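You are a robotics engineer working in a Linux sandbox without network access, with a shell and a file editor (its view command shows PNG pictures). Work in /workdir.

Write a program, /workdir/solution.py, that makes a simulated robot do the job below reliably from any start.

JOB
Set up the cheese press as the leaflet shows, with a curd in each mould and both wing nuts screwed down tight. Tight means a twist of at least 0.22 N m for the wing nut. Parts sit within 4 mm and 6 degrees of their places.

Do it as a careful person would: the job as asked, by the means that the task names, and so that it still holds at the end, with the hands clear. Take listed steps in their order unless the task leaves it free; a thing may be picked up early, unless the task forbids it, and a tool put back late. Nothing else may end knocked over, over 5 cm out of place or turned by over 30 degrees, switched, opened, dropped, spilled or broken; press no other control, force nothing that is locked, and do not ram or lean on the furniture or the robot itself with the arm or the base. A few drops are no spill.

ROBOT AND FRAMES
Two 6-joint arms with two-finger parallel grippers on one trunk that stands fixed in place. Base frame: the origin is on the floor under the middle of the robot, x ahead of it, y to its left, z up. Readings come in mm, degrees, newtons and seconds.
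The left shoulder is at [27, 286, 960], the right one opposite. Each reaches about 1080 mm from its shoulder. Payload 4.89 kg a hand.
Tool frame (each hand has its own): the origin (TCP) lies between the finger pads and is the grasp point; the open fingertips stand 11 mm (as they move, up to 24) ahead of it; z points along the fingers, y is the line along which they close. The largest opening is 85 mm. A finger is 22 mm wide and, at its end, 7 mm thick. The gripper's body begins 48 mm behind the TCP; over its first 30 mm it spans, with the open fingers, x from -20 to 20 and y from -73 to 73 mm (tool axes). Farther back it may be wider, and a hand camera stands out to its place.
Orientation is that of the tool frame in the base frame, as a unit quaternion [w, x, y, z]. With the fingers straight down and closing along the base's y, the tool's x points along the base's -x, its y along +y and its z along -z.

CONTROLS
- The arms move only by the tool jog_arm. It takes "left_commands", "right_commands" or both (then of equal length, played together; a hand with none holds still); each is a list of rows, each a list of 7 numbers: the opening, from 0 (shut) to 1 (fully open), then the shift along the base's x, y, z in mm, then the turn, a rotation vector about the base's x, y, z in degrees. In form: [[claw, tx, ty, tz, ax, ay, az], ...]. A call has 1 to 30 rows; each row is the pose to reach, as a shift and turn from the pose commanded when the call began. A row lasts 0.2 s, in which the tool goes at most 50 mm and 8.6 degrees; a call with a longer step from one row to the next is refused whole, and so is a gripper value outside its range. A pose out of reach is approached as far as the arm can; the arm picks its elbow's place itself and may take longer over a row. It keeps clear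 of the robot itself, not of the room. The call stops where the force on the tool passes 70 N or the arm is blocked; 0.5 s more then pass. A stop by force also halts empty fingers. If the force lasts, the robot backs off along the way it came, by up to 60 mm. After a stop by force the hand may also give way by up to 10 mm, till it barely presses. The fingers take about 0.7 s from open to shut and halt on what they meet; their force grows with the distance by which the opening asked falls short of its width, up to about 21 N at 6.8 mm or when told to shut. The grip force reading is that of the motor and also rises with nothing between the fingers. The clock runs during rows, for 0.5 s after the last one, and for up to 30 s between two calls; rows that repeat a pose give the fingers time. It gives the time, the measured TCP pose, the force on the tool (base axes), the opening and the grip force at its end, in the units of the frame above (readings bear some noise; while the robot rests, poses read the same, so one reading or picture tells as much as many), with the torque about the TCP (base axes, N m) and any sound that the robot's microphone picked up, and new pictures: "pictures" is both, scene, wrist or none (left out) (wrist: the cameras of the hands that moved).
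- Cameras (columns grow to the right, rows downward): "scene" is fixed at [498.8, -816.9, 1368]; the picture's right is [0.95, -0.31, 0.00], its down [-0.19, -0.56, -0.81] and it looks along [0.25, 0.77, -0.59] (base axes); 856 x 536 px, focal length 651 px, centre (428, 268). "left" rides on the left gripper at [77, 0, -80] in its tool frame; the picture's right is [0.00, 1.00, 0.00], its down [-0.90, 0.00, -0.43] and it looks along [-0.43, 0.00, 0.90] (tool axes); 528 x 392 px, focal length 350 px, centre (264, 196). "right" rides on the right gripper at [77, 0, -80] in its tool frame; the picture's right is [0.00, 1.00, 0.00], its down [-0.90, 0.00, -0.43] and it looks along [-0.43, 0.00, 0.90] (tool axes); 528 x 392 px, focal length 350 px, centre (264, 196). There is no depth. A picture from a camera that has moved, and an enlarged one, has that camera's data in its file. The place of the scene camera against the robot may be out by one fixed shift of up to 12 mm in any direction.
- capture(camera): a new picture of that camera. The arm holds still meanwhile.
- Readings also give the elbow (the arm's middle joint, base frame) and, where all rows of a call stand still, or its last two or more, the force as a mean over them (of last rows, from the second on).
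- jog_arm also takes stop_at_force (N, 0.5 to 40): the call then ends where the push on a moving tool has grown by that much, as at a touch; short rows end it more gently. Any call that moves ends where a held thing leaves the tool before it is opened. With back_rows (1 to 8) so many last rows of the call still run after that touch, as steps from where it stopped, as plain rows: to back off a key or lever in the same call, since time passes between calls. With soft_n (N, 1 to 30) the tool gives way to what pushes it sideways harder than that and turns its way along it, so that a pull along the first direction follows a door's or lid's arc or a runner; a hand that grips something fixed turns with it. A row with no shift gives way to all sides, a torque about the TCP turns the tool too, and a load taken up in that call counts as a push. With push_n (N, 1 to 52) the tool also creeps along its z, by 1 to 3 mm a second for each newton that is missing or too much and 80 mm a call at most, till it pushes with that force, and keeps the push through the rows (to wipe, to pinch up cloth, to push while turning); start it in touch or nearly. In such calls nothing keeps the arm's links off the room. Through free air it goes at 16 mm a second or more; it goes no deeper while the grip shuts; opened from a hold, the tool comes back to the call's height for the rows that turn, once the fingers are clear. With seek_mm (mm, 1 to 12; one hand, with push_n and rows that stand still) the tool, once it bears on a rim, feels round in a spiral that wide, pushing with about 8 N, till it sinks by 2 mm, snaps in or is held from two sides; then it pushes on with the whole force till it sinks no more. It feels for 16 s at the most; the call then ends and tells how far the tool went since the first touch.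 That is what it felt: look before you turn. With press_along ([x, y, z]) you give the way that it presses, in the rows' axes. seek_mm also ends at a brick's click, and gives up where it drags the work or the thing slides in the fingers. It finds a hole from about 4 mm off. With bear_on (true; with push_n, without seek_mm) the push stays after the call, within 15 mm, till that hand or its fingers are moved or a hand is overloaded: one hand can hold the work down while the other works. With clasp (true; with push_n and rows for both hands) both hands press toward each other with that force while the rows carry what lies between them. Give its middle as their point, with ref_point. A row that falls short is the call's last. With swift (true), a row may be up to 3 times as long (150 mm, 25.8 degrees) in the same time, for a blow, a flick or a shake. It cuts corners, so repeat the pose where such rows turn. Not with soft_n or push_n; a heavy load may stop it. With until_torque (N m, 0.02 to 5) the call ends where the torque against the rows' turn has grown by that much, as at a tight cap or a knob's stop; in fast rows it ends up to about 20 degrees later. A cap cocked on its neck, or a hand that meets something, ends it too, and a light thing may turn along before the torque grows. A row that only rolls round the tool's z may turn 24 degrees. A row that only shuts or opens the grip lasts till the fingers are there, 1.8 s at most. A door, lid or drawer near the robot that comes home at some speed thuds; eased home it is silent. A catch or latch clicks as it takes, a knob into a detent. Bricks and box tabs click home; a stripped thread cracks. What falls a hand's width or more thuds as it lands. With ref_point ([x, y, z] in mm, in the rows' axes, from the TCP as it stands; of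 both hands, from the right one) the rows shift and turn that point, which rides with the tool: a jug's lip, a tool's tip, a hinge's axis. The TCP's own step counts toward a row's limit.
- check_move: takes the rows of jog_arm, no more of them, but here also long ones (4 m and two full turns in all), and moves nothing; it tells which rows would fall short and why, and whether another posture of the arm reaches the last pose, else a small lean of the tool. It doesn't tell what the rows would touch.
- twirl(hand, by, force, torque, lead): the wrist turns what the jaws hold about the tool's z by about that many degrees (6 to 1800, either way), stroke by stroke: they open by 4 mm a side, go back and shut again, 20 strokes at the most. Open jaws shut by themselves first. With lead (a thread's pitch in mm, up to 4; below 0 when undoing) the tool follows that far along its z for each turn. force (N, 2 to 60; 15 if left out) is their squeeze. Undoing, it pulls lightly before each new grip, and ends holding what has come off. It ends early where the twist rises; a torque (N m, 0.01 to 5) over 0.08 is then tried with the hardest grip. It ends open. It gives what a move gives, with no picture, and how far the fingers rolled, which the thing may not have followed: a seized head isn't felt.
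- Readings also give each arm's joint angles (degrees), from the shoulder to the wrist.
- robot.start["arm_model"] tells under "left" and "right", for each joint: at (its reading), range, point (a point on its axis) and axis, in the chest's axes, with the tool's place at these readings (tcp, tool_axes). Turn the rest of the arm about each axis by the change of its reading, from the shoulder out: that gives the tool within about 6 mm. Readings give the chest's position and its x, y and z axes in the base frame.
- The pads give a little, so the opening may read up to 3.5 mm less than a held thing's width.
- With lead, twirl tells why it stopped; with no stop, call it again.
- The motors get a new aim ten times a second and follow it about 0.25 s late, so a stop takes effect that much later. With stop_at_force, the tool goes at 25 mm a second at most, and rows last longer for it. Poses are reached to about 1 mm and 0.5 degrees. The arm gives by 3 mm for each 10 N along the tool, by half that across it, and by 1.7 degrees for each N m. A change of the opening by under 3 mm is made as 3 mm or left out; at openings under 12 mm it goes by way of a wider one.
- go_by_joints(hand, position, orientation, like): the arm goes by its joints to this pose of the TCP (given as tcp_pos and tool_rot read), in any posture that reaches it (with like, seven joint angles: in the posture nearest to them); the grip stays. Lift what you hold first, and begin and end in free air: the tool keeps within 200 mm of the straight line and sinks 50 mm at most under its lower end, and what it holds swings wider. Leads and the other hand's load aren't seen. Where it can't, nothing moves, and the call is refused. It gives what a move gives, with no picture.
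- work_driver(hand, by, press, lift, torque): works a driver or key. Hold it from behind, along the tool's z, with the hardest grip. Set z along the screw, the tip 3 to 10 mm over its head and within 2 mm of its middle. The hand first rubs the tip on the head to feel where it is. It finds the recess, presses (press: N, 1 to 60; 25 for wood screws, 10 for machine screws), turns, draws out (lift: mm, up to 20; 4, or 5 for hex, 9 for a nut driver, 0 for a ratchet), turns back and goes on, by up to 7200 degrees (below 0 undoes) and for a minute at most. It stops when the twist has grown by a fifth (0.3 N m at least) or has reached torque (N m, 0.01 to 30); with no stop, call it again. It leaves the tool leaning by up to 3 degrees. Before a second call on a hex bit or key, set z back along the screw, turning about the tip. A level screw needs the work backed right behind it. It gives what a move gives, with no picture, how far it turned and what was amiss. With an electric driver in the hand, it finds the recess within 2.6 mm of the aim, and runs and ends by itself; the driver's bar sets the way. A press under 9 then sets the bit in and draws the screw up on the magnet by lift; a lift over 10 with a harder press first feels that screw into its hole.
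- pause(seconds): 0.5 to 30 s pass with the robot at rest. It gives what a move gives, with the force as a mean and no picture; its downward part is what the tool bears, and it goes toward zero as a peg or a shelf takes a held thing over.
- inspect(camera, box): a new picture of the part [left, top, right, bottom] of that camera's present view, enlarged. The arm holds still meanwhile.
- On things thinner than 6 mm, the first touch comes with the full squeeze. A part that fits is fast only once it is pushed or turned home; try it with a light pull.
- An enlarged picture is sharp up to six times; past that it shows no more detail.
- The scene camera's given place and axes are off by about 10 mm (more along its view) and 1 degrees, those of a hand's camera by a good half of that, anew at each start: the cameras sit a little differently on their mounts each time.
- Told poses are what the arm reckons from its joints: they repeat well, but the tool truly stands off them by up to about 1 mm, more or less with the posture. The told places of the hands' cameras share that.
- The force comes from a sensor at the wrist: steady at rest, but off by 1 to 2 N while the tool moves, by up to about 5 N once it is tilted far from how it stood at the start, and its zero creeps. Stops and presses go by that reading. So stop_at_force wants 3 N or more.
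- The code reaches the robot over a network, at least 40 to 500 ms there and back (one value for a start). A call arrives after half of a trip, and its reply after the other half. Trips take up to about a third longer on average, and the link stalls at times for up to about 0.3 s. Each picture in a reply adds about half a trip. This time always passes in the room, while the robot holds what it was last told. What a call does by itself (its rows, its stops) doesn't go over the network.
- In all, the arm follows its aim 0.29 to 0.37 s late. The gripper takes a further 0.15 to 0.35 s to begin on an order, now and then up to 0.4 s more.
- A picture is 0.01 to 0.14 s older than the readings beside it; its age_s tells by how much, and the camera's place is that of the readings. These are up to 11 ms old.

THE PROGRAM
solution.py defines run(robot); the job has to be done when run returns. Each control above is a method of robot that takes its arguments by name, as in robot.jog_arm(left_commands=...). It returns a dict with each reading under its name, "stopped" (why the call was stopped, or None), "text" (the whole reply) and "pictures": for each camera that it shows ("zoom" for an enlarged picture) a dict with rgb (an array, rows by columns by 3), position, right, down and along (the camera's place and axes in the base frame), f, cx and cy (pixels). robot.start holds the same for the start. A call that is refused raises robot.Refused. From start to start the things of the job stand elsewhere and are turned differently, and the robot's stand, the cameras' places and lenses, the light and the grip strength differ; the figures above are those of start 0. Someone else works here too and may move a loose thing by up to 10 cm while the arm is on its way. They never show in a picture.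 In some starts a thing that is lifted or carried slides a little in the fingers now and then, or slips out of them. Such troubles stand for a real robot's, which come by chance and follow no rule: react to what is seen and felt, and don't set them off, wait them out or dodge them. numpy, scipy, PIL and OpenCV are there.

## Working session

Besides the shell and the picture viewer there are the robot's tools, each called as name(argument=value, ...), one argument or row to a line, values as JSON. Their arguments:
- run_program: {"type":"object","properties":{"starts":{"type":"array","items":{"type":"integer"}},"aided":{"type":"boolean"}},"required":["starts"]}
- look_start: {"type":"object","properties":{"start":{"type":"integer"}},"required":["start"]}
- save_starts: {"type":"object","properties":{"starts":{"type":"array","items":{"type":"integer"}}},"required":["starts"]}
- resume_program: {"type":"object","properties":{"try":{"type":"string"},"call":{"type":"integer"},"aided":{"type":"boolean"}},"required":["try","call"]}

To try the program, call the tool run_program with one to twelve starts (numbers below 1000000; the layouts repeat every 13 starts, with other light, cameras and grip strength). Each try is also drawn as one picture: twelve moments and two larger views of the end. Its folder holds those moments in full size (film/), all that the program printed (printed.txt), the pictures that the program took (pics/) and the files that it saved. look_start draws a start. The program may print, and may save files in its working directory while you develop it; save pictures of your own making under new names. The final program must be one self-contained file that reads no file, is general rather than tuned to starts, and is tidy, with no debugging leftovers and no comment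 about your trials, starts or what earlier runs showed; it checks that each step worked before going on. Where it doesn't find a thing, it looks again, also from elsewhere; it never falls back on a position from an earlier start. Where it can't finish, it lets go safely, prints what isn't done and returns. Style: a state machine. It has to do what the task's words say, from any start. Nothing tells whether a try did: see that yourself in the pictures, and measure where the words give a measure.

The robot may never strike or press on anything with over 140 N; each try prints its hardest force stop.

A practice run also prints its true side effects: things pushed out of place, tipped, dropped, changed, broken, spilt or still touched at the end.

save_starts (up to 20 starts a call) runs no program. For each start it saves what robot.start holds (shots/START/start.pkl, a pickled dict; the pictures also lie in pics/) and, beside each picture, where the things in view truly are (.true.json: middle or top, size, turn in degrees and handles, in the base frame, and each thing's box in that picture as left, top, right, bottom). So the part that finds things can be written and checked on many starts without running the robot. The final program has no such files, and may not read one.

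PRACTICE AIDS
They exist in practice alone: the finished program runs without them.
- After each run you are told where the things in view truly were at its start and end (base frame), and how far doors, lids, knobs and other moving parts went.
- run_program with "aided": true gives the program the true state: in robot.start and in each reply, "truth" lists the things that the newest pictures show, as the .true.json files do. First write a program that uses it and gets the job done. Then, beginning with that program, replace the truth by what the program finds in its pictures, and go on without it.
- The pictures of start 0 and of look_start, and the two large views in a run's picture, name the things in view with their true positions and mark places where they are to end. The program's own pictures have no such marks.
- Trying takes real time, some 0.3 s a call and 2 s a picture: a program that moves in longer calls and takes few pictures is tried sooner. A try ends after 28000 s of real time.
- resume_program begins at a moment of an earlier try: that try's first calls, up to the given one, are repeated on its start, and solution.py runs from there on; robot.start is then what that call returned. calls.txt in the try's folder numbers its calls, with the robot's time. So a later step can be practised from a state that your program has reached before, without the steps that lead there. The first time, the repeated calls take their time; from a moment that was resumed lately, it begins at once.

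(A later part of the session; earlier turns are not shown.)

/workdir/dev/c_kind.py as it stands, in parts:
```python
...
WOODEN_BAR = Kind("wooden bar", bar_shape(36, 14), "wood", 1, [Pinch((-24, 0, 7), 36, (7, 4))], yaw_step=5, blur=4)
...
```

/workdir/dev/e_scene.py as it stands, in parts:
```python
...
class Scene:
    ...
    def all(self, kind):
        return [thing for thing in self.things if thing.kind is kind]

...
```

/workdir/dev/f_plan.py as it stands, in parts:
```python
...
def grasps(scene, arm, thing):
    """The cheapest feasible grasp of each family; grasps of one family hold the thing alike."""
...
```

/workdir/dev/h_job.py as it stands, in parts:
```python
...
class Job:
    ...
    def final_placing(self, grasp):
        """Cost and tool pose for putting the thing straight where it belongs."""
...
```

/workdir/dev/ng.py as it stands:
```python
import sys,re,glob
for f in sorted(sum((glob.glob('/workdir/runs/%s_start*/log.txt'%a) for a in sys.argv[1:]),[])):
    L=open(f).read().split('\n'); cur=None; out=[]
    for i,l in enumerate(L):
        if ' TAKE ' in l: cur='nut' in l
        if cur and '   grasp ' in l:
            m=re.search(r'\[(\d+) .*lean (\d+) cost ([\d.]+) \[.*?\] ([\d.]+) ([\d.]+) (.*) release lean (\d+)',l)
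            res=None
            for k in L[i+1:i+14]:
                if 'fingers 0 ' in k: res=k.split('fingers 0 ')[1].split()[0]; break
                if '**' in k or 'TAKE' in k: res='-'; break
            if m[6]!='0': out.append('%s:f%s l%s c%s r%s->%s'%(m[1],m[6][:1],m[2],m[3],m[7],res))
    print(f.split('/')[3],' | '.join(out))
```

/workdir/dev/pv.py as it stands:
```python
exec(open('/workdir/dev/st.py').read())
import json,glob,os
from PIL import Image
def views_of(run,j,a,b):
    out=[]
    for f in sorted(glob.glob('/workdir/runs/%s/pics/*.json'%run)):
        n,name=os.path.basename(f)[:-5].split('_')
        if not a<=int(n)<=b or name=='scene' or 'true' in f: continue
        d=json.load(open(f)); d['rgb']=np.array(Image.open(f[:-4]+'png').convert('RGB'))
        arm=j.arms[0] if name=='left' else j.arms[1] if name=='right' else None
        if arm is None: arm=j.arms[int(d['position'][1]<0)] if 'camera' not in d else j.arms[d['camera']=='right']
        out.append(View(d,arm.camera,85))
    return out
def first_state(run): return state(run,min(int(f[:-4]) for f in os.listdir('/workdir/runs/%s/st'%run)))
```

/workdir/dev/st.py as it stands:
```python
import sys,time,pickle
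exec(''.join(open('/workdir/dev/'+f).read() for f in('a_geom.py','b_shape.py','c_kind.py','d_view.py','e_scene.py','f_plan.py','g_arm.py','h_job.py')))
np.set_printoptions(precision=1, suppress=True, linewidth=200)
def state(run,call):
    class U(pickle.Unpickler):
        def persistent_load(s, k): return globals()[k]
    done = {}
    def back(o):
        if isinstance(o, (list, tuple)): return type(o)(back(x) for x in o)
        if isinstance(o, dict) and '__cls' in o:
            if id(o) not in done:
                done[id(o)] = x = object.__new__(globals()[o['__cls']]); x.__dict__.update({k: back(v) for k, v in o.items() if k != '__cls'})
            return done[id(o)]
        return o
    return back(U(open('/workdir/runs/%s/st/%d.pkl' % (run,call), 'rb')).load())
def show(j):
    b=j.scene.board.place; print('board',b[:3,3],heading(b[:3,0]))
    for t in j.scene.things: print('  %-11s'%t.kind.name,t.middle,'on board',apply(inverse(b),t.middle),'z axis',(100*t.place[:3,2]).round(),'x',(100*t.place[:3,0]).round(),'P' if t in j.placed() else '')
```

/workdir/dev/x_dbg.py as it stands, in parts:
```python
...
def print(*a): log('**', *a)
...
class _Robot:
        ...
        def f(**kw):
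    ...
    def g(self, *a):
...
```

```bash
cd /workdir/runs; python3 ../dev/ng.py 024 | sed 's/024_//' | cut -c1-420; sl(){ awk -F'[[ ]' -v a=$2 -v b=$3 '$2>=a && $2<=b' $1/log.txt | cut -c1-${4:-175}; }; sl 024_start22 322 352 | grep -vE 'LOCATE|TAKE|CARRY'; echo; sl 024_start15 483 492 | grep -vE 'LOCATE|TAKE|CARRY'; echo; sl 024_start19 353 363 | grep -vE 'LOCATE|TAKE|CARRY'
```

```text
start14 276:f2 l20 c3.5 r28->23.5 | 293:f2 l19 c3.5 r28->23.5 | 310:fw l40 c4.0 r64->42.0 | 342:fw l25 c3.1 r64->42.0
start15 365:f2 l20 c3.6 r28->23.6 | 388:f2 l20 c3.5 r28->23.6 | 405:fw l25 c2.7 r64->42.0 | 466:f2 l20 c3.5 r28->23.6 | 483:fw l25 c3.0 r64->42.0 | 528:f2 l20 c3.5 r28->23.6 | 552:fw l25 c2.7 r63->42.0
start16 341:f2 l1 c2.0 r2->23.5 | 386:f2 l19 c3.6 r28->23.5 | 409:f2 l19 c3.5 r28->23.5 | 426:fw l25 c4.2 r63->42.1 | 483:f2 l10 c5.4 r30->23.5 | 533:fw l25 c3.5 r63->42.1
start17 485:f4 l11 c2.7 r8->24.0 | 503:f2 l20 c3.7 r28->23.7 | 520:f2 l20 c3.6 r28->23.7
start18 320:f2 l19 c3.5 r28->23.8 | 344:f2 l19 c3.4 r28->23.8 | 368:f2 l19 c3.5 r28->23.8 | 418:f2 l19 c3.5 r28->23.8 | 441:f2 l19 c3.5 r28->23.8 | 465:f2 l20 c3.4 r28->23.8 | 489:f2 l19 c3.4 r28->23.8 | 539:f2 l19 c3.5 r28->23.8
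start19 308:f2 l20 c3.5 r28->23.4 | 332:f2 l19 c3.6 r28->23.4 | 355:f3 l8 c4.8 r10->23.4 | 400:f2 l11 c2.8 r8->23.4 | 438:f2 l19 c3.7 r28->23.4 | 487:f2 l20 c3.6 r28->23.4 | 510:f2 l18 c3.5 r28->23.4 | 533:f2 l18 c3.6 r28->23.4 | 556:f2 l20 c3.6 r28->23.4 | 599:f2 l19 c3.6 r28->23.4
start20 413:f2 l19 c3.6 r28->23.7 | 430:f2 l19 c3.6 r28->23.7 | 453:f2 l19 c3.6 r28->23.7 | 470:fw l25 c2.9 r64->41.9 | 501:fw l25 c2.9 r64->41.9
start21 
start22 301:f2 l0 c2.0 r2->23.5 | 325:f2 l2 c2.1 r2->13.6 | 346:f4 l0 c2.0 r2->23.5 | 389:f2 l1 c2.0 r2->23.5 | 406:f2 l1 c2.1 r2->23.5 | 423:f2 l1 c2.1 r2->23.5 | 440:f2 l0 c2.0 r2->23.5 | 457:f2 l1 c2.0 r2->17.2 | 477:f4 l1 c2.0 r2->23.5 | 541:f2 l19 c3.7 r28->23.5 | 558:fw l25 c2.7 r63->42.0
start23 263:f4 l1 c2.0 r2->23.7 | 299:f2 l20 c3.6 r28->23.7 | 322:f2 l20 c3.6 r28->23.9 | 345:fw l25 c2.8 r63->42.1
start24 245:f2 l19 c3.6 r28->23.5 | 262:f2 l10 c2.7 r8->23.5 | 297:fw l25 c2.8 r63->42.0
start25 303:f4 l0 c3.5 r2->24.0 | 321:f2 l20 c3.6 r28->24.0 | 338:f2 l20 c3.8 r28->24.0 | 355:fw l25 c3.2 r64->42.0 | 399:fw l25 c3.5 r63->42.0
[325 679s]    fit#118 wing nut 0.70/0.76 moved [-0.3 -0.1 -0.2] 1.3 tilt 90.5 z 9.7 ERR [-0.1 -0.4  0.1] tilt 90
[325 679s]    grasp right lean 2 cost 2.1 [ 870.  -152.   773.2] 24.0 38.0 2 release lean 2 [ 870.5 -149.1  773.9]
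[327 686s]    fit#119 wing nut 0.85/0.88 moved [ 0.3  0.4 -0. ] 0.9 tilt 90.0 z 9.6 ERR [ 0.2 -0.   0.1] tilt 90
[327 686s]    fit#120 wing nut 0.73/0.77 moved [ 0.1  0.1 -0.3] 1.0 tilt 90.8 z 9.5 ERR [ 0.  -0.3 -0.2] tilt 90
[328 690s]    feel left None [ 0.1 -1.   1. ]
[329 691s]    fingers 0 13.6 N 44.7 Tz 0.00 [-0.5 -0.6  1.8]
[329 691s] ** The fingers did not get the wing nut.
[330 692s]    fingers 38 37.6 N 0.0 Tz 0.01 [ 0.3 -0.9  0.4]
[335 700s]    fit#121 wing nut 0.21/0.29 moved [ 1.  11.1 -1.5] 24.8 tilt 92.1 z 8.3 ERR [ 8.   3.8 -1.7] tilt 90
[335 700s] ** The wing nut is not where it was.
[335 700s] LOOK_NEARBY wing nut [ 863.  -160.3  750.8]
[342 716s]    search wing nut 1 T 4s [('0.63', [856.0, -154.0, 751.0], 90)]
[346 726s]    fit#122 wing nut 0.72/0.79 moved [ 0.  -0.1 -0.4] 0.8 tilt 90.2 z 9.3 ERR [-0.  -1.1 -0.2] tilt 90
[346 726s]    grasp right lean 0 cost 2.0 [ 866.4 -155.2  773.1] 24.0 38.0 4 release lean 2 [ 870.5 -149.1  773.9]
[348 729s]    fit#123 wing nut 0.84/0.87 moved [0.2 0.6 0. ] 1.7 tilt 88.8 z 9.0 ERR [ 0.2 -0.6 -0.2] tilt 90
[348 729s]    fit#124 wing nut 0.72/0.77 moved [ 0.1  0.1 -0. ] 0.8 tilt 90.7 z 9.4 ERR [ 0.  -1.  -0.3] tilt 90
[349 733s]    feel left None [ 0.  -0.7  0.6]
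[350 734s]    fingers 0 23.5 N 44.5 Tz 0.01 [ 0.2 -1.2  0.7]
[351 736s] ** Trouble: the wing nut has left the fingers
[351 736s] RECOVER wing nut [ 856.  -154.   750.7]
[352 738s]    fingers 38 38.5 N 0.1 Tz -0.01 [ 0.  -0.9 -0.5]

[483 1082s]    fit#155 wing nut 0.77/0.79 moved [ 0.1  0.9 -1.9] 1.0 tilt 120.8 z 14.5 ERR [ 0.6 -0.2 -0.3] tilt 120
[483 1082s]    grasp right lean 25 cost 3.0 [ 688.9 -207.9  767.2] 42.5 56.5 wing tips release lean 64 [ 708.3 -217.6  764.6]
[485 1088s]    fit#156 wing nut 0.81/0.86 moved [-0.2  0.3 -0.2] 2.3 tilt 118.7 z 14.0 ERR [ 0.4  0.1 -0.4] tilt 120
[485 1088s]    fit#157 wing nut 0.76/0.78 moved [-0.   0.2 -0.2] 1.5 tilt 119.5 z 14.1 ERR [ 0.5  0.  -0.5] tilt 120
[486 1092s]    feel left None [-1.5  0.1 -1. ]
[487 1095s]    feel left 3.4 [-1.3  0.7  0.1]
[489 1098s]    fingers 0 42.0 N 25.9 Tz -0.06 [-1.   0.8 -0.6]
[489 1098s] STAND_UP wing nut [ 696.5 -206.   749.5]
[490 1103s]    stop: stopped in row 18 (right hand): the held thing left the tool; the commanded pose is now th [1.5, 4.6, 0.8] w 18.4 
[490 1103s] ** Trouble: the right hand did not arrive (stopped in row 18 (right hand): the held thing left the tool; the commanded pose is now the measured one)
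[490 1103s] RECOVER wing nut [ 696.5 -206.   749.5]
[491 1105s]    fingers 56 56.4 N 0.0 Tz 0.43 [1.5 4.3 0.4]
[492 1107s] REVIEW wing nut [ 696.1 -203.8  800.1]

[355 769s]    fit#124 wing nut 0.48/0.50 moved [ 8.3 -0.7  0.6] 53.6 tilt 90.9 z 8.8 ERR [-0.8 -2.6  1.8] tilt 104
[355 769s]    grasp right lean 8 cost 4.8 [ 994.4 -294.   773.4] 24.0 38.0 3 release lean 10 [ 752.1 -284.2  782.2]
[357 772s]    fit#125 wing nut 0.47/0.57 moved [-0.3 -1.   0. ] 3.3 tilt 92.9 z 9.3 ERR [-1.1 -3.6  1.8] tilt 104
[357 772s]    fit#126 wing nut 0.47/0.50 moved [-0.2 -0.2  0.7] 2.0 tilt 92.8 z 9.9 ERR [-1.  -2.8  2.4] tilt 104
[358 777s]    feel left None [-0.2  0.1  0.6]
[359 778s]    fingers 0 23.4 N 31.9 Tz 0.00 [0.3 0.  2.6]
[361 780s]    held#127 wing nut 0.73 [-0.  -0.2 -0.4] [-3.6 -6.   3.6] | 0.48 [-7.8 -0.   9. ] [-0.2  1.3  1.8] ERR [-2.6 -1.7  2.2] tilt 92
[361 780s] SET_ASIDE wing nut [1001.4 -289.7  774.2]
[362 785s]    stop: stopped in row 22 (right hand): the held thing left the tool; the commanded pose is now th [0.3, -0.1, 0.3] w 0.0 ['heard: thud']
[362 785s] ** Trouble: the right hand did not arrive (stopped in row 22 (right hand): the held thing left the tool; the commanded pose is now the measured one)
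[362 785s] RECOVER wing nut [1001.4 -289.7  774.2]
[363 787s]    fingers 38 38.1 N 0.1 Tz 0.01 [ 0.2 -0.1  0.1]
```

```bash
cd /workdir/runs; sl(){ awk -F'[[ ]' -v a=$2 -v b=$3 '$2>=a && $2<=b' $1/log.txt | cut -c1-${4:-175}; }; sl 024_start21 308 351 | grep -vE 'CARRY'; ls 024_start21/st | sort -n | tr '\n' ' '; cat > /tmp/a.py <<'E'
exec(open('/workdir/dev/pv.py').read())
calls=sorted(int(f[:-4]) for f in os.listdir('/workdir/runs/024_start21/st'))
j=state('024_start21',[c for c in calls if c<312][-1]); show(j)
j.thing=j.scene.all(WOODEN_BAR)[0]; j.seat=j.seats[7]
for a in j.arms:
    G=grasps(j.scene,a,j.thing); print(a.side,[(g.cost,j.final_placing(g)[0]) for g in G])
E
OMP_NUM_THREADS=1 python3 /tmp/a.py
```

```text
[310 689s]    search base 1  7s [('0.63', [755.0, -97.0, 839.0], 0)]
[310 689s]    fit#72 base 0.71/0.72 moved [-0.1 -0.1 -0.1] 0.0 tilt 0.1 z 0.3 ERR [-0.3 -0.3 -0.5] tilt 0
[310 689s]    fit#73 base 0.71/0.72 moved [-0. -0. -0.] 0.0 tilt 0.1 z 0.3 ERR [-0.3 -0.3 -0.5] tilt 0
[310 689s]    search red bar 1  1s [('0.77', [892.0, -272.0, 756.0], 0)]
[310 689s]    search wooden bar 1  3s [('0.44', [715.0, -70.0, 779.0], 0)]
[310 689s]    search wing nut 2  2s [('0.63', [669.0, -269.0, 751.0], 89), ('0.56', [681.0, -346.0, 750.0], 90)]
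[310 689s]    search spring 2  1s [('0.62', [762.0, -293.0, 757.0], 0), ('0.49', [965.0, -324.0, 739.0], 87)]
[310 689s] LOCATE wooden bar [714.6 -69.6 778.7]
[312 707s]    fit#74 wooden bar 0.44/0.46 moved [ 0.4  4.8 -0.1] 0.4 tilt 0.0 z 30.5 ERR [-97.  207.2  20.7] tilt 0
[312 707s] TAKE wooden bar [715.  -64.8 778.6]
[312 707s] DRAG wooden bar [715.  -64.8 778.6]
[312 707s] ** Trouble: no way to take the wooden bar
[312 707s] RECOVER wooden bar [715.  -64.8 778.6]
[313 708s]    fingers 85 84.9 N 0.1 Tz 0.03 [-0.4 -0.3  0.3]
[314 709s] REVIEW wooden bar [715.  -64.8 778.6]
[346 766s]    search base 1  7s [('0.63', [755.0, -97.0, 839.0], 0)]
[346 766s]    fit#75 base 0.71/0.72 moved [ 0. -0. -0.] 0.0 tilt 0.1 z 0.3 ERR [-0.3 -0.4 -0.5] tilt 0
[346 766s]    fit#76 base 0.70/0.72 moved [ 0.1 -0.  -0.1] 0.0 tilt 0.1 z 0.3 ERR [-0.3 -0.4 -0.5] tilt 0
[346 766s]    search red bar 1  1s [('0.78', [892.0, -272.0, 756.0], 0)]
[346 766s]    search wooden bar 1  3s [('0.43', [962.0, 132.0, 747.0], 0)]
[346 766s]    search wing nut 2  2s [('0.64', [669.0, -268.0, 751.0], 90), ('0.59', [681.0, -346.0, 750.0], 88)]
[346 766s]    search spring 2  2s [('0.66', [762.0, -293.0, 756.0], 0), ('0.48', [965.0, -323.0, 739.0], 88)]
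[346 766s] LOCATE wooden bar [961.7 132.2 746.8]
[349 791s]    fit#77 wooden bar 0.33/0.34 moved [ 0.3 12.7  0. ] 0.2 tilt 0.0 z -1.3 ERR [150.1 416.9 -11.2] tilt 0
[349 791s] ** The wooden bar is not where it was.
[349 791s] LOOK_NEARBY wooden bar [961.7 132.2 746.8]
34.pkl 59.pkl 84.pkl 105.pkl 116.pkl 133.pkl 150.pkl 167.pkl 183.pkl 200.pkl 217.pkl 235.pkl 260.pkl 285.pkl 310.pkl 346.pkl 387.pkl 419.pkl board [792.9 -17.1 729.2] -90.2727157204001
  base        [754.7 -97.3 838.5] on board [ 80.5 -37.9 109.3] z axis [  0.   0. 100.] x [52. 85. -0.] 
  leaflet     [1101.2   52.2  861.2] on board [-70.7 307.9 132. ] z axis [  0.   0. 100.] x [   5. -100.    0.] 
  mould       [772.  -69.  802.2] on board [ 52.  -20.7  73. ] z axis [  0.   0. 100.] x [-86.  52.   0.] P
  mould       [ 738.1 -124.   802.2] on board [107.2 -54.3  73.1] z axis [  0.   0. 100.] x [-97. -23.   0.] P
  curd        [ 737.2 -123.9  797.5] on board [107.1 -55.2  68.4] z axis [  0.   0. 100.] x [-96.  28.   0.] P
  curd        [770.2 -69.6 797.5] on board [ 52.6 -22.4  68.3] z axis [  0.   0. 100.] x [-24.  97.  -0.] P
  follower    [ 738.3 -124.9  840.1] on board [108.1 -54.1 111. ] z axis [  0.   0. 100.] x [-52. -85.   0.] P
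  follower    [771.7 -68.5 840.1] on board [ 51.5 -21.  110.9] z axis [  0.   0. 100.] x [28. 96. -0.] P
  pan         [755.2 -96.2 777.6] on board [ 79.3 -37.4  48.4] z axis [  0.   0. 100.] x [52. 85. -0.] P
  red bar     [ 891.9 -272.3  756.5] on board [254.8 100.2  27.3] z axis [ -0.   0. 100.] x [  0. 100.  -0.] 
  wooden bar  [714.6 -69.6 778.7] on board [ 52.9 -78.1  49.6] z axis [  0.   0. 100.] x [52. 85. -0.] 
  wing nut    [ 669.3 -268.6  750.5] on board [ 252.1 -122.4   21.4] z axis [-99. -11.   2.] x [ 11. -93.  34.] 
  wing nut    [ 681.3 -346.2  749.8] on board [ 329.6 -110.    20.7] z axis [-53. -85.   1.] x [ 80. -50.  33.] 
  spring      [ 762.1 -292.7  756.5] on board [275.8 -29.5  27.4] z axis [  0.   0. 100.] x [100.   0.  -0.] 
  spring      [ 965.  -323.8  738.7] on board [305.9 173.5   9.5] z axis [100.   2.   5.] x [ -2. 100.   0.] 
left []
right []
```

```bash
cd /workdir; ls; ls dev; wc -l dev/*.py; cat build.sh dev/build.sh 2>/dev/null
```

```text
dev
pics
runs
shots
solution.py
start0
P.pkl
a_geom.py
b_shape.py
bak22
bak23
base0.py
build.sh
c_kind.py
cal.pkl
cal2.pkl
d_view.py
dv.py
e_scene.py
ed.py
f_plan.py
g_arm.py
h_job.py
h_job_v1.txt
layouts.pkl
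mont.py
ng.py
p1.py
pv.py
st.py
t1.py
t2.py
t3.py
t4.py
t5.py
t6.py
t7.py
t8.py
t9.py
x_dbg.py
x_id.py
x_id_old.py
x_rec.py
   161 dev/a_geom.py
   336 dev/b_shape.py
    31 dev/base0.py
   115 dev/c_kind.py
   266 dev/d_view.py
     8 dev/dv.py
   229 dev/e_scene.py
     4 dev/ed.py
   306 dev/f_plan.py
    98 dev/g_arm.py
   668 dev/h_job.py
    13 dev/mont.py
    13 dev/ng.py
    21 dev/p1.py
    14 dev/pv.py
    18 dev/st.py
    26 dev/t1.py
    52 dev/t2.py
    29 dev/t3.py
    35 dev/t4.py
    22 dev/t5.py
    28 dev/t6.py
    12 dev/t7.py
    35 dev/t8.py
    10 dev/t9.py
   145 dev/x_dbg.py
    35 dev/x_id.py
   116 dev/x_id_old.py
    46 dev/x_rec.py
  2892 total
#!/bin/bash
# build.sh [final | "opt dict" [run call]]
cd /workdir/dev
cat a_geom.py b_shape.py c_kind.py d_view.py e_scene.py f_plan.py g_arm.py h_job.py > ../solution.py
if [ "$1" != final ]; then cat x_dbg.py >> ../solution.py; echo "OPT=dict($1)" >> ../solution.py
 if [ -n "$2" ]; then echo "RESUME=('$2',$3)" >> ../solution.py; else echo "RESUME=None" >> ../solution.py; fi; fi
```

```bash
cd /workdir/dev; cat a_geom.py b_shape.py
```

```text
import cv2
import numpy as np
from scipy import ndimage
from scipy.spatial import ConvexHull
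from scipy.spatial.transform import Rotation

# ---------------------------------------------------------------- geometry
# Lengths are mm and angles degrees. A pose is a 4 x 4 matrix.

X, Y, Z = np.eye(3)
DOWN = np.diag([-1.0, 1.0, -1.0])


def unit(v):
    v = np.asarray(v, float)
    return v / np.maximum(np.linalg.norm(v, axis=-1, keepdims=True), 1e-9)


def grid(*axes):
    return np.stack(np.meshgrid(*axes, indexing="ij"), -1).reshape(-1, len(axes)).astype(float)


def turn(vector):
    """Rotation matrix (or matrices) of a rotation vector."""
    return Rotation.from_rotvec(np.array(vector, float), degrees=True).as_matrix()


def turn_vector(matrix):
    return Rotation.from_matrix(matrix).as_rotvec(degrees=True)


def pose(rotation=np.eye(3), position=(0, 0, 0)):
    rotation, position = np.asarray(rotation, float), np.asarray(position, float)
    out = np.zeros(np.broadcast_shapes(rotation.shape[:-2], position.shape[:-1]) + (4, 4))
    out[..., :3, :3], out[..., :3, 3], out[..., 3, 3] = rotation, position, 1
    return out


def flat_pose(x, y, z, yaw=0.0):
    return pose(turn(yaw * Z), (x, y, z))


def inverse(p):
    back = np.swapaxes(p[..., :3, :3], -1, -2)
    return pose(back, -(back @ p[..., :3, 3:])[..., 0])


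def apply(p, points):
    """Points (n x 3) carried by one pose or by each of several."""
    points = np.asarray(points, float)
    if points.ndim == 1:
        return p[..., :3, :3] @ points + p[..., :3, 3]
    return points @ np.swapaxes(p[..., :3, :3], -1, -2) + p[..., None, :3, 3]


def shifted(p, shift):
    return pose(p[..., :3, :3], p[..., :3, 3] + shift)


def turned_about(p, vector, point):
    r = turn(vector)
    return pose(r, point - r @ point) @ p


def shortest_turn(a, b):
    """Rotation vector that takes direction a to direction b."""
    axis = np.cross(a, b)
    angle = np.degrees(np.arctan2(np.linalg.norm(axis, axis=-1), np.sum(a * b, -1)))
    return unit(axis) * angle[..., None]


def heading(v):
    return np.degrees(np.arctan2(v[..., 1], v[..., 0]))


def bearing(angle):
    a = np.radians(angle)
    return np.stack([np.cos(a), np.sin(a), np.zeros_like(a)], -1)


def wrap(angle, period=360.0):
    return (angle + period / 2) % period - period / 2


def tilt(p):
    return np.degrees(np.arccos(np.clip(p[..., 2, 2], -1, 1)))


def apart(a, b):
    """Level distance between two poses."""
    return np.linalg.norm(a[..., :2, 3] - b[..., :2, 3], axis=-1)


def hand_pose(position, yaw=0.0, lean=(0, 0, 0)):
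    """Tool pose with the fingers down, turned by yaw, then tipped by the rotation vector lean."""
    return pose(turn(lean) @ turn(np.multiply.outer(yaw, Z)) @ DOWN, position)


class Kinematics:
    """Closed-form inverse kinematics of one arm, elbow up and wrist forward."""

    def __init__(self, start, side):
        model = start["arm_model"][side]
        axes = np.array(start["chest axes"])
        points = np.array(model["point"]) @ axes + start["chest position"]
        tcp = np.array(model["tcp"]) @ axes + start["chest position"]
        across = np.array(model["axis"][1]) @ axes
        forward = unit(np.array(model["axis"][5]) @ axes)
        in_plane = lambda v: np.linalg.norm(v - (v @ across) * across)
        self.root = points[0]
        self.upper, self.fore = in_plane(points[3] - points[1]), in_plane(points[4] - points[3])
        self.offset = (points[5] - self.root) @ across
        self.wrist = abs((points[6] - points[5]) @ forward)
        self.hand = np.linalg.norm(tcp - points[5] - ((tcp - points[5]) @ forward) * forward)

    def solve(self, tools):
        """Reach to spare (mm, below 0 where it fails), wrist roll, and points along the arm."""
        along = tools[..., :3, 2]
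        wrist = tools[..., :3, 3] - self.hand * along - self.root
        radius = np.maximum(np.hypot(wrist[..., 0], wrist[..., 1]), abs(self.offset) + 1)
        out = bearing(heading(wrist) - np.degrees(np.arcsin(self.offset / radius)))
        across = np.cross(Z, out)
        pivot = unit(np.cross(along, across))
        bend = wrist - self.wrist * pivot
        knuckle = bend - self.offset * across
        span = np.linalg.norm(knuckle, axis=-1)
        roll = np.degrees(np.arctan2(np.sum(tools[..., :3, 1] * pivot, -1), -np.sum(tools[..., :3, 0] * pivot, -1)))
        spare = np.minimum(self.upper + self.fore - span, span - 250)
        spare = np.minimum(spare, 300 * (0.88 - np.abs(np.sum(along * across, -1))))
        spare = np.minimum(spare, 3 * (165 - np.abs(roll)))
        line = unit(knuckle)
        near = np.clip((span ** 2 + self.upper ** 2 - self.fore ** 2) / (2 * span), 0, self.upper)[..., None]
        elbow = near * line + np.sqrt(self.upper ** 2 - near ** 2) * np.cross(line, across)
        links = [wrist, (wrist + bend) / 2, bend, (bend + knuckle) / 2, knuckle,
                 0.75 * knuckle + 0.25 * elbow, 0.5 * knuckle + 0.5 * elbow]
        return spare, roll, np.stack(links, -2) + self.root

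    def spare(self, tools):
        return self.solve(tools)[0]

    def overreach(self, tools):
        """How far the poses lie beyond the stretched arm."""
        knuckle = self.solve(tools)[2][..., 4, :]
        return np.linalg.norm(knuckle - self.root, axis=-1) - self.upper - self.fore

    def lean_and_yaw(self, tool):
        """The arguments of hand_pose for a tool pose, the yaw unwrapped as the wrist has to turn."""
        lean = shortest_turn(-Z, tool[:3, 2])
        yaw = heading(-(turn(-lean) @ tool[:3, 0]))
        roll = self.solve(tool)[1]
        straight = heading(tool[:3, 3] - self.root) - roll
        return lean, straight + wrap(yaw - straight)

    def between(self, a, b, step=40.0, angle=7.5):
        """Poses from a (left out) to b, the wrist turning the way that its range allows."""
        (lean_a, yaw_a), (lean_b, yaw_b) = self.lean_and_yaw(a), self.lean_and_yaw(b)
        swing = np.hypot(1.1 * np.linalg.norm(lean_b - lean_a), abs(yaw_b - yaw_a) + 0.35 * np.linalg.norm(lean_b - lean_a))
        count = int(np.ceil(max(np.linalg.norm(b[:3, 3] - a[:3, 3]) / step, swing / angle, 1)))
        s = np.arange(1, count + 1)[:, None] / count
        return hand_pose(a[:3, 3] + s * (b[:3, 3] - a[:3, 3]), yaw_a + s[:, 0] * (yaw_b - yaw_a),
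                         lean_a + s * (lean_b - lean_a))


# ---------------------------------------------------------------- shapes

class Solid:
    """A box given by its middle and half sizes or, with a bore (which may be 0), a tube about its own z."""

    def __init__(self, place, half, bore=None):
        self.place, self.half, self.bore, self.round = place, np.array(half, float), bore, bore is not None
        self.back = inverse(place)

    def moved(self, by):
        return Solid(by @ self.place, self.half, self.bore)

    def distance(self, points):
        p = points @ self.back[:3, :3].T + self.back[:3, 3]
        if self.round:
            gaps = np.hypot(p[..., 0], p[..., 1]) - self.half[0], np.abs(p[..., 2]) - self.half[2]
        else:
            gaps = [np.abs(p[..., k]) - self.half[k] for k in range(3)]
        return np.sqrt(sum(np.maximum(g, 0) ** 2 for g in gaps)) + np.minimum(np.maximum.reduce(gaps), 0)

    def surface(self, spacing):
        """Points spread over the surface."""
        ticks = [np.linspace(-h, h, 1 + int(np.ceil(2 * h / spacing))) for h in self.half]
        if self.round:
            rim = self.half[0] * bearing(np.linspace(0, 360, 4 * len(ticks[0]), endpoint=False))
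            points = np.vstack([rim + z * Z for z in ticks[2]] + [0.5 * rim[::2] + z * Z for z in ticks[2][[0, -1]]])
        else:
            points = grid(*ticks)
            points = points[np.any(np.abs(points) > self.half - 1e-6, axis=1)]
        return apply(self.place, points)

    def hides(self, points, eye, grow):
        """Whether the solid, grown by so much, stands between each point and the eye."""
        half = np.maximum(self.half + grow, 0.01)
        origin = apply(self.back, eye)
        ray = apply(self.back, points) - origin
        ray[np.abs(ray) < 1e-9] = 1e-9
        first, last = (-half - origin) / ray, (half - origin) / ray
        first, last = np.minimum(first, last), np.maximum(first, last)
        if self.round:
            a, b = ray[:, 0] ** 2 + ray[:, 1] ** 2, ray[:, :2] @ origin[:2]
            root = np.sqrt(np.maximum(b * b - a * (origin[:2] @ origin[:2] - half[0] ** 2), 0))
            first[:, :2], last[:, :2] = ((-b - root) / a)[:, None], ((-b + root) / a)[:, None]
        first, last = np.maximum(first.max(1), 0), np.minimum(last.min(1), 1)
        if not self.bore:
            return first < last
        widest = np.maximum(*(np.hypot(*(origin[:2] + t[:, None] * ray[:, :2]).T) for t in (first, last)))
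        return (first < last) & (widest > self.bore - grow)


def block(x, y, z):
    """A box from its three spans."""
    spans = np.sort(np.array([x, y, z], float), axis=1)
    return Solid(pose(position=spans.mean(1)), (spans[:, 1] - spans[:, 0]) / 2)


def rod(radius, low, high, x=0.0, bore=0.0):
    return Solid(pose(position=(x, 0, (low + high) / 2)), (radius, radius, (high - low) / 2), bore)


class Shape:
    """The edges and solids of a thing. Its origin is the middle of its foot, z up, x along its length."""

    def __init__(self, spacing):
        self.spacing, self.solids, self.barrels = spacing, [], []
        self.points, self.tangents, self.facing, self.skin, self.skin_facing = np.zeros((5, 0, 3))

    def add(self, points, tangents, facing=(0, 0, 0)):
        """Edge points. With facing, they count only when seen from that side."""
        self.points = np.vstack([self.points, points])
        self.tangents = np.vstack([self.tangents, np.broadcast_to(tangents, points.shape)])
        self.facing = np.vstack([self.facing, np.broadcast_to(facing, points.shape)])

    def paint(self, points, facing):
        """Points on the surface where the thing's colour is looked for."""
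        points = np.array(points, float)
        self.skin = np.vstack([self.skin, points])
        self.skin_facing = np.vstack([self.skin_facing, np.broadcast_to(facing, points.shape)])

    def paint_barrel(self, radius, heights):
        out = bearing(np.arange(0.0, 360, 20))
        for z in heights:
            self.paint(radius * out + z * Z, out)

    def paint_disc(self, radius, z, facing, count=8):
        self.paint(radius * bearing(np.arange(count) * 360 / count) + z * Z, facing)

    def paint_grid(self, xs, ys, z, facing):
        self.paint([(x, y, z) for x in xs for y in ys], facing)

    def steps(self, length, least=2):
        count = max(least, int(round(length / self.spacing)))
        return (np.arange(count) + 0.5) / count

    def line(self, a, b, facing=(0, 0, 0)):
        a, b = np.array(a, float), np.array(b, float)
        self.add(a + self.steps(np.linalg.norm(b - a))[:, None] * (b - a), unit(b - a), facing)

    def loop(self, corners):
        for a, b in zip(corners, np.roll(corners, 1, axis=0)):
            self.line(a, b)

    def rectangle(self, length, width, z, x=0.0):
        self.loop([(x + i * length / 2, j * width / 2, z) for i, j in ((1, 1), (-1, 1), (-1, -1), (1, -1))])

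    def ring(self, radius, z, x=0.0, facing=(0, 0, 0)):
        angles = 360 * self.steps(2 * np.pi * radius, 16)
        self.add(radius * bearing(angles) + (x, 0, z), bearing(angles + 90), facing)

    def barrel(self, radius, low, high, x=0.0, bore=0.0):
        """A cylinder whose flanks show as edges."""
        self.solids.append(rod(radius, low, high, x, bore))
        self.barrels.append((radius, x, low + (high - low) * self.steps(high - low)))

    def slab(self, length, width, low, high):
        self.solids.append(block((-length / 2, length / 2), (-width / 2, width / 2), (low, high)))
        self.rectangle(length, width, high)
        self.rectangle(length, width, low)

    def outline(self, eye):
        """Points on the edges that face the eye, with their tangents, all in the shape's frame."""
        front = np.sum(self.facing * (eye - self.points), axis=1) >= 0
        points, tangents = [self.points[front]], [self.tangents[front]]
        for radius, x, heights in self.barrels:
            to_eye = eye - (x, 0, 0)
            spread = np.degrees(np.arccos(min(1.0, radius / max(np.hypot(*to_eye[:2]), 1e-6))))
            for side in (-spread, spread) if spread > 35 else ():
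                points.append(radius * bearing(heading(to_eye) + side) + (x, 0, 0) + heights[:, None] * Z)
                tangents.append(np.tile(Z, (len(heights), 1)))
        points, tangents = np.vstack(points), np.vstack(tangents)
        seen = ~hidden(points, eye, self.solids, -0.25)
        return points[seen], tangents[seen]


def hidden(points, eye, solids, grow):
    out = np.zeros(len(points), bool)
    if len(points):
        middle = points.mean(0)
        sight, spread = unit(middle - eye), np.linalg.norm(points - middle, axis=1).max()
        for solid in solids:
            offset = solid.place[:3, 3] - eye
            if np.linalg.norm(offset - (offset @ sight) * sight) < np.linalg.norm(solid.half) + spread + grow:
                out |= solid.hides(points, eye, grow)
    return out


# ---------------------------------------------------------------- the things of the job

POST_X, POST_TOP, BASE_TOP = 90.0, 194.0, 30.0
POCKET_X, PAN_FLOOR, WING_SPAN = 31.5, 3.0, 42.0
BOARD_THICKNESS, RAIL_HEIGHT = 12.0, 9.0
BOARD_HALF = np.array([370.0, 150.0])
BASE_HALF = np.array([115.0, 65.0])


def base_shape():
    s = Shape(6)
    s.slab(229.5, 129.5, 2, 26.8)
    s.rectangle(143.4, 75.4, 33.1)
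    s.rectangle(131.4, 64.3, 33.1)
    for x in (-POST_X, POST_X):
        s.ring(9.15, 31.4, x)
        s.ring(3.05, POST_TOP, x)
        s.barrel(3.7, 34, 146, x)
        s.barrel(4.1, 146, POST_TOP - 1, x)
    s.paint_grid(np.linspace(-105, 105, 8), (-55, -45, 45, 55), BASE_TOP, Z)
    return s


def post_shape():
    """The upper end of a post, its origin under it at the foot of the base."""
    s = Shape(1.5)
    s.ring(3.05, POST_TOP)
    s.barrel(4.1, 150, POST_TOP - 1)
    return s


def board_shape():
    s = Shape(12)
    s.solids += [block((x - 5, x + 5), (-15, 135), (BOARD_THICKNESS, BOARD_THICKNESS + RAIL_HEIGHT)) for x in (200, 310)]
    for k in (-1, 1):
        s.line((-355, k * 149.6, 11.4), (355, k * 149.6, 11.4))
        s.line((k * 369.6, -135, 11.4), (k * 369.6, 135, 11.4))
    return s


def leaflet_shape():
    s = Shape(12)
    s.loop([(-210, -96, 2), (210, -96, 2), (210, 27, 264), (-210, 27, 264)])
    s.solids.append(Solid(pose(turn(-25 * X), (0, -31, 132)), (210, 3, 147)))
    s.paint([(x, -96 + 0.47 * z, z) for x in np.linspace(-204, 204, 12) for z in (6, 40, 90, 140)], -Y + 0.47 * Z)
    return s


def pan_shape():
    s = Shape(4)
    s.rectangle(125.2, 58.9, 16.2)
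    s.solids += [block((-62.5, 62.5), (-29.5, 29.5), (0, PAN_FLOOR)), block((-4.5, 4.5), (-29.5, 29.5), (0, 14))]
    for k in (-1, 1):
        for x in (4.8, 58.6):
            s.line((k * x, -24, 14.2), (k * x, 24, 14.2))
        s.solids += [block((-62.5, 62.5), (k * 27, k * 29.5), (0, 14)), block((k * 59, k * 62.5), (-29.5, 29.5), (0, 14))]
    s.paint_grid((-50, -32, -14, 14, 32, 50), (-16, 0, 16), 8, Z)
    return s


def mould_shape():
    s = Shape(3)
    s.barrel(25.5, 0, 57, bore=22.2)
    s.ring(25.5, 0)
    s.ring(25.5, 57.4)
    s.ring(22.2, 57.2, facing=Z)
    s.ring(22.2, 0, facing=-Z)
    s.paint_barrel(25, (12, 24, 36, 48))
    s.paint_disc(24, 57.5, Z, 16)
    return s


def curd_shape():
    s = Shape(3)
    s.barrel(21, 3, 45)
    s.solids.append(rod(18, 0, 48))
    for z, outer in ((3, 0), (45, 48)):
        s.ring(21, z)
        s.ring(18, outer)
    s.paint_barrel(20, (10, 24, 38))
    s.paint_disc(12, 48, Z)
    s.paint_disc(12, 0, -Z)
    return s


def follower_shape():
    s = Shape(2.5)
    s.barrel(21.5, 1, 12.2)
    s.barrel(11, 12.2, 37.2)
    s.ring(21.5, 1)
    s.ring(21.5, 12.2)
    s.ring(11, 37.2)
    s.paint_disc(17, 13, Z, 12)
    s.paint_disc(7, 38, Z, 6)
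    s.paint_disc(14, 0, -Z)
    s.paint_barrel(10.5, (27,))
    return s


def spring_shape():
    s = Shape(2)
    s.barrel(9.6, 1.5, 28.5)
    s.ring(9.6, 1.5)
    s.ring(9.6, 28.5)
    s.ring(6.9, 28.7, facing=Z)
    s.ring(6.9, 1.3, facing=-Z)
    s.paint_barrel(8.5, (5, 12, 18, 25))
    s.paint_disc(8, 29, Z)
    return s


def bar_shape(width, thickness):
    s = Shape(4)
    s.slab(216, width, 0, thickness)
    s.solids = [block((-108, 108), (-width / 2, width / 2), (0, thickness - 2))]
    for x in (-POST_X, POST_X):
        s.ring(4.7, thickness - 2, x)
    s.paint_grid(np.linspace(-75, 75, 9), (-width / 4, width / 4), thickness, Z)
    s.paint_grid((-102, 102), (-width / 4, width / 4), thickness, Z)
    return s


def nut_shape():
    s = Shape(1.6)
    s.barrel(9.3, 0, 11)
    s.ring(9.4, 0)
    s.ring(9.2, 11.1)
    s.ring(4.2, 12, facing=Z)
    s.ring(5.2, 0, facing=-Z)
    wing = [(9.5, 3.2), (15.9, 6.0), (20.9, 16.0), (19.9, 23.8), (13.0, 23.8), (7.5, 13.0)]
    for k in (-1, 1):
        s.solids.append(Solid(pose(turn(k * 25 * Y), (k * 14.5, 0, 14.4)), (4.0, 1.7, 8.5)))
        for side in (-1, 1):
            corners = [(k * x, side * 1.7, z) for x, z in wing]
            for a, b in zip(corners, corners[1:]):
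                s.line(a, b, side * Y + 0.12 * Z)
            s.paint([(k * x, side * 1.7, z) for x, z in ((13, 8), (12, 13), (17, 14), (15, 18), (17, 21))], side * Y)
    s.paint_barrel(8.5, (6,))
    s.paint(7.3 * bearing(np.arange(0.0, 360, 30)) + 11 * Z, Z)
    return s


def pad_shape():
    """The crisp edges of the open fingers, in the tool frame."""
    s = Shape(1.5)
    for k in (-1, 1):
        s.line((11.2, k * 44.05, -24), (11.2, k * 44.05, 6))
        s.line((11.2, k * 49.2, -24), (11.2, k * 49.2, 2))
        s.line((11.2, k * 44.6, -26.5), (11.2, k * 48.8, -26.5))
        s.line((10.1, k * 43.6, 9), (10.1, k * 48.8, 9))
        s.line((6, k * 42.6, 10.95), (-6, k * 42.6, 10.95))
        s.line((-10.65, k * 42.6, 5), (-10.65, k * 42.6, -20))
    return s


def pad_tip(opening):
    """How far the fingertips stand ahead of the TCP."""
    return np.sqrt(57.5 ** 2 - (37 - (85 - min(opening, 85)) / 2) ** 2) - 33.0


def finger_solids(opening):
    """What of the gripper can hide things from its own camera, in the tool frame."""
    tip, gap = pad_tip(opening), opening / 2
    solids = [block((-20, 20), (-70, 70), (-105, -50))]
    for k in (-1, 1):
        solids += [block((-11, 11), (k * gap, k * (gap + 7.5)), (tip - 38, tip)),
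                   block((-8, 8), (k * gap, k * (gap + 13)), (tip - 38, tip - 7)),
                   block((-16, 16), (k * gap, k * (gap + 30)), (tip - 64, tip - 39))]
    return solids


def hand_balls(opening, width=None):
    """Balls (x, y, z, radius with a margin) that cover the hand in the tool frame, down to where its tips shut on width."""
    tip, gap, side = pad_tip(opening if width is None else width), opening / 2, 44 + opening / 8
    finger = [(x, gap + 3.75, tip - z, 4.5) for x in (-7.3, -2.4, 2.4, 7.3) for z in (3.75, 10, 17, 25, 34)]
    finger += [(x, gap + y, tip, 0.8) for x in (-11, 11) for y in (0, 7.5)]
    finger += [(x, gap + 8, tip - z, 7) for x in (-3, 3) for z in (13, 23, 33)]
    finger += [(x, gap + y, tip - 50, 15) for x in (-5, 5) for y in (8, 20)]
    finger += [(0, y, z, 25) for y in (side / 3, side * 2 / 3, side) for z in (-68, -90)]
    body = [(0, 0, -68, 23)] + [(0, 0, z, 44) for z in (-130, -160, -195)]
    body += [(x, 0, z, 20) for x, z in ((80, -90), (96, -97), (92, -108), (70, -112), (52, -124), (-47, -100), (-47, -116))]
    return np.array(finger + [(x, -y, z, r) for x, y, z, r in finger] + body, float)


def swept_hand(opening):
    """The same with the space between the fingers filled, as they may open or shut on the way."""
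    between = grid([0], np.linspace(-opening / 2, opening / 2, 7), [pad_tip(0) - 10, pad_tip(0) - 30])
    return np.vstack([hand_balls(opening), np.c_[between, np.full(len(between), 11.0)]])
```

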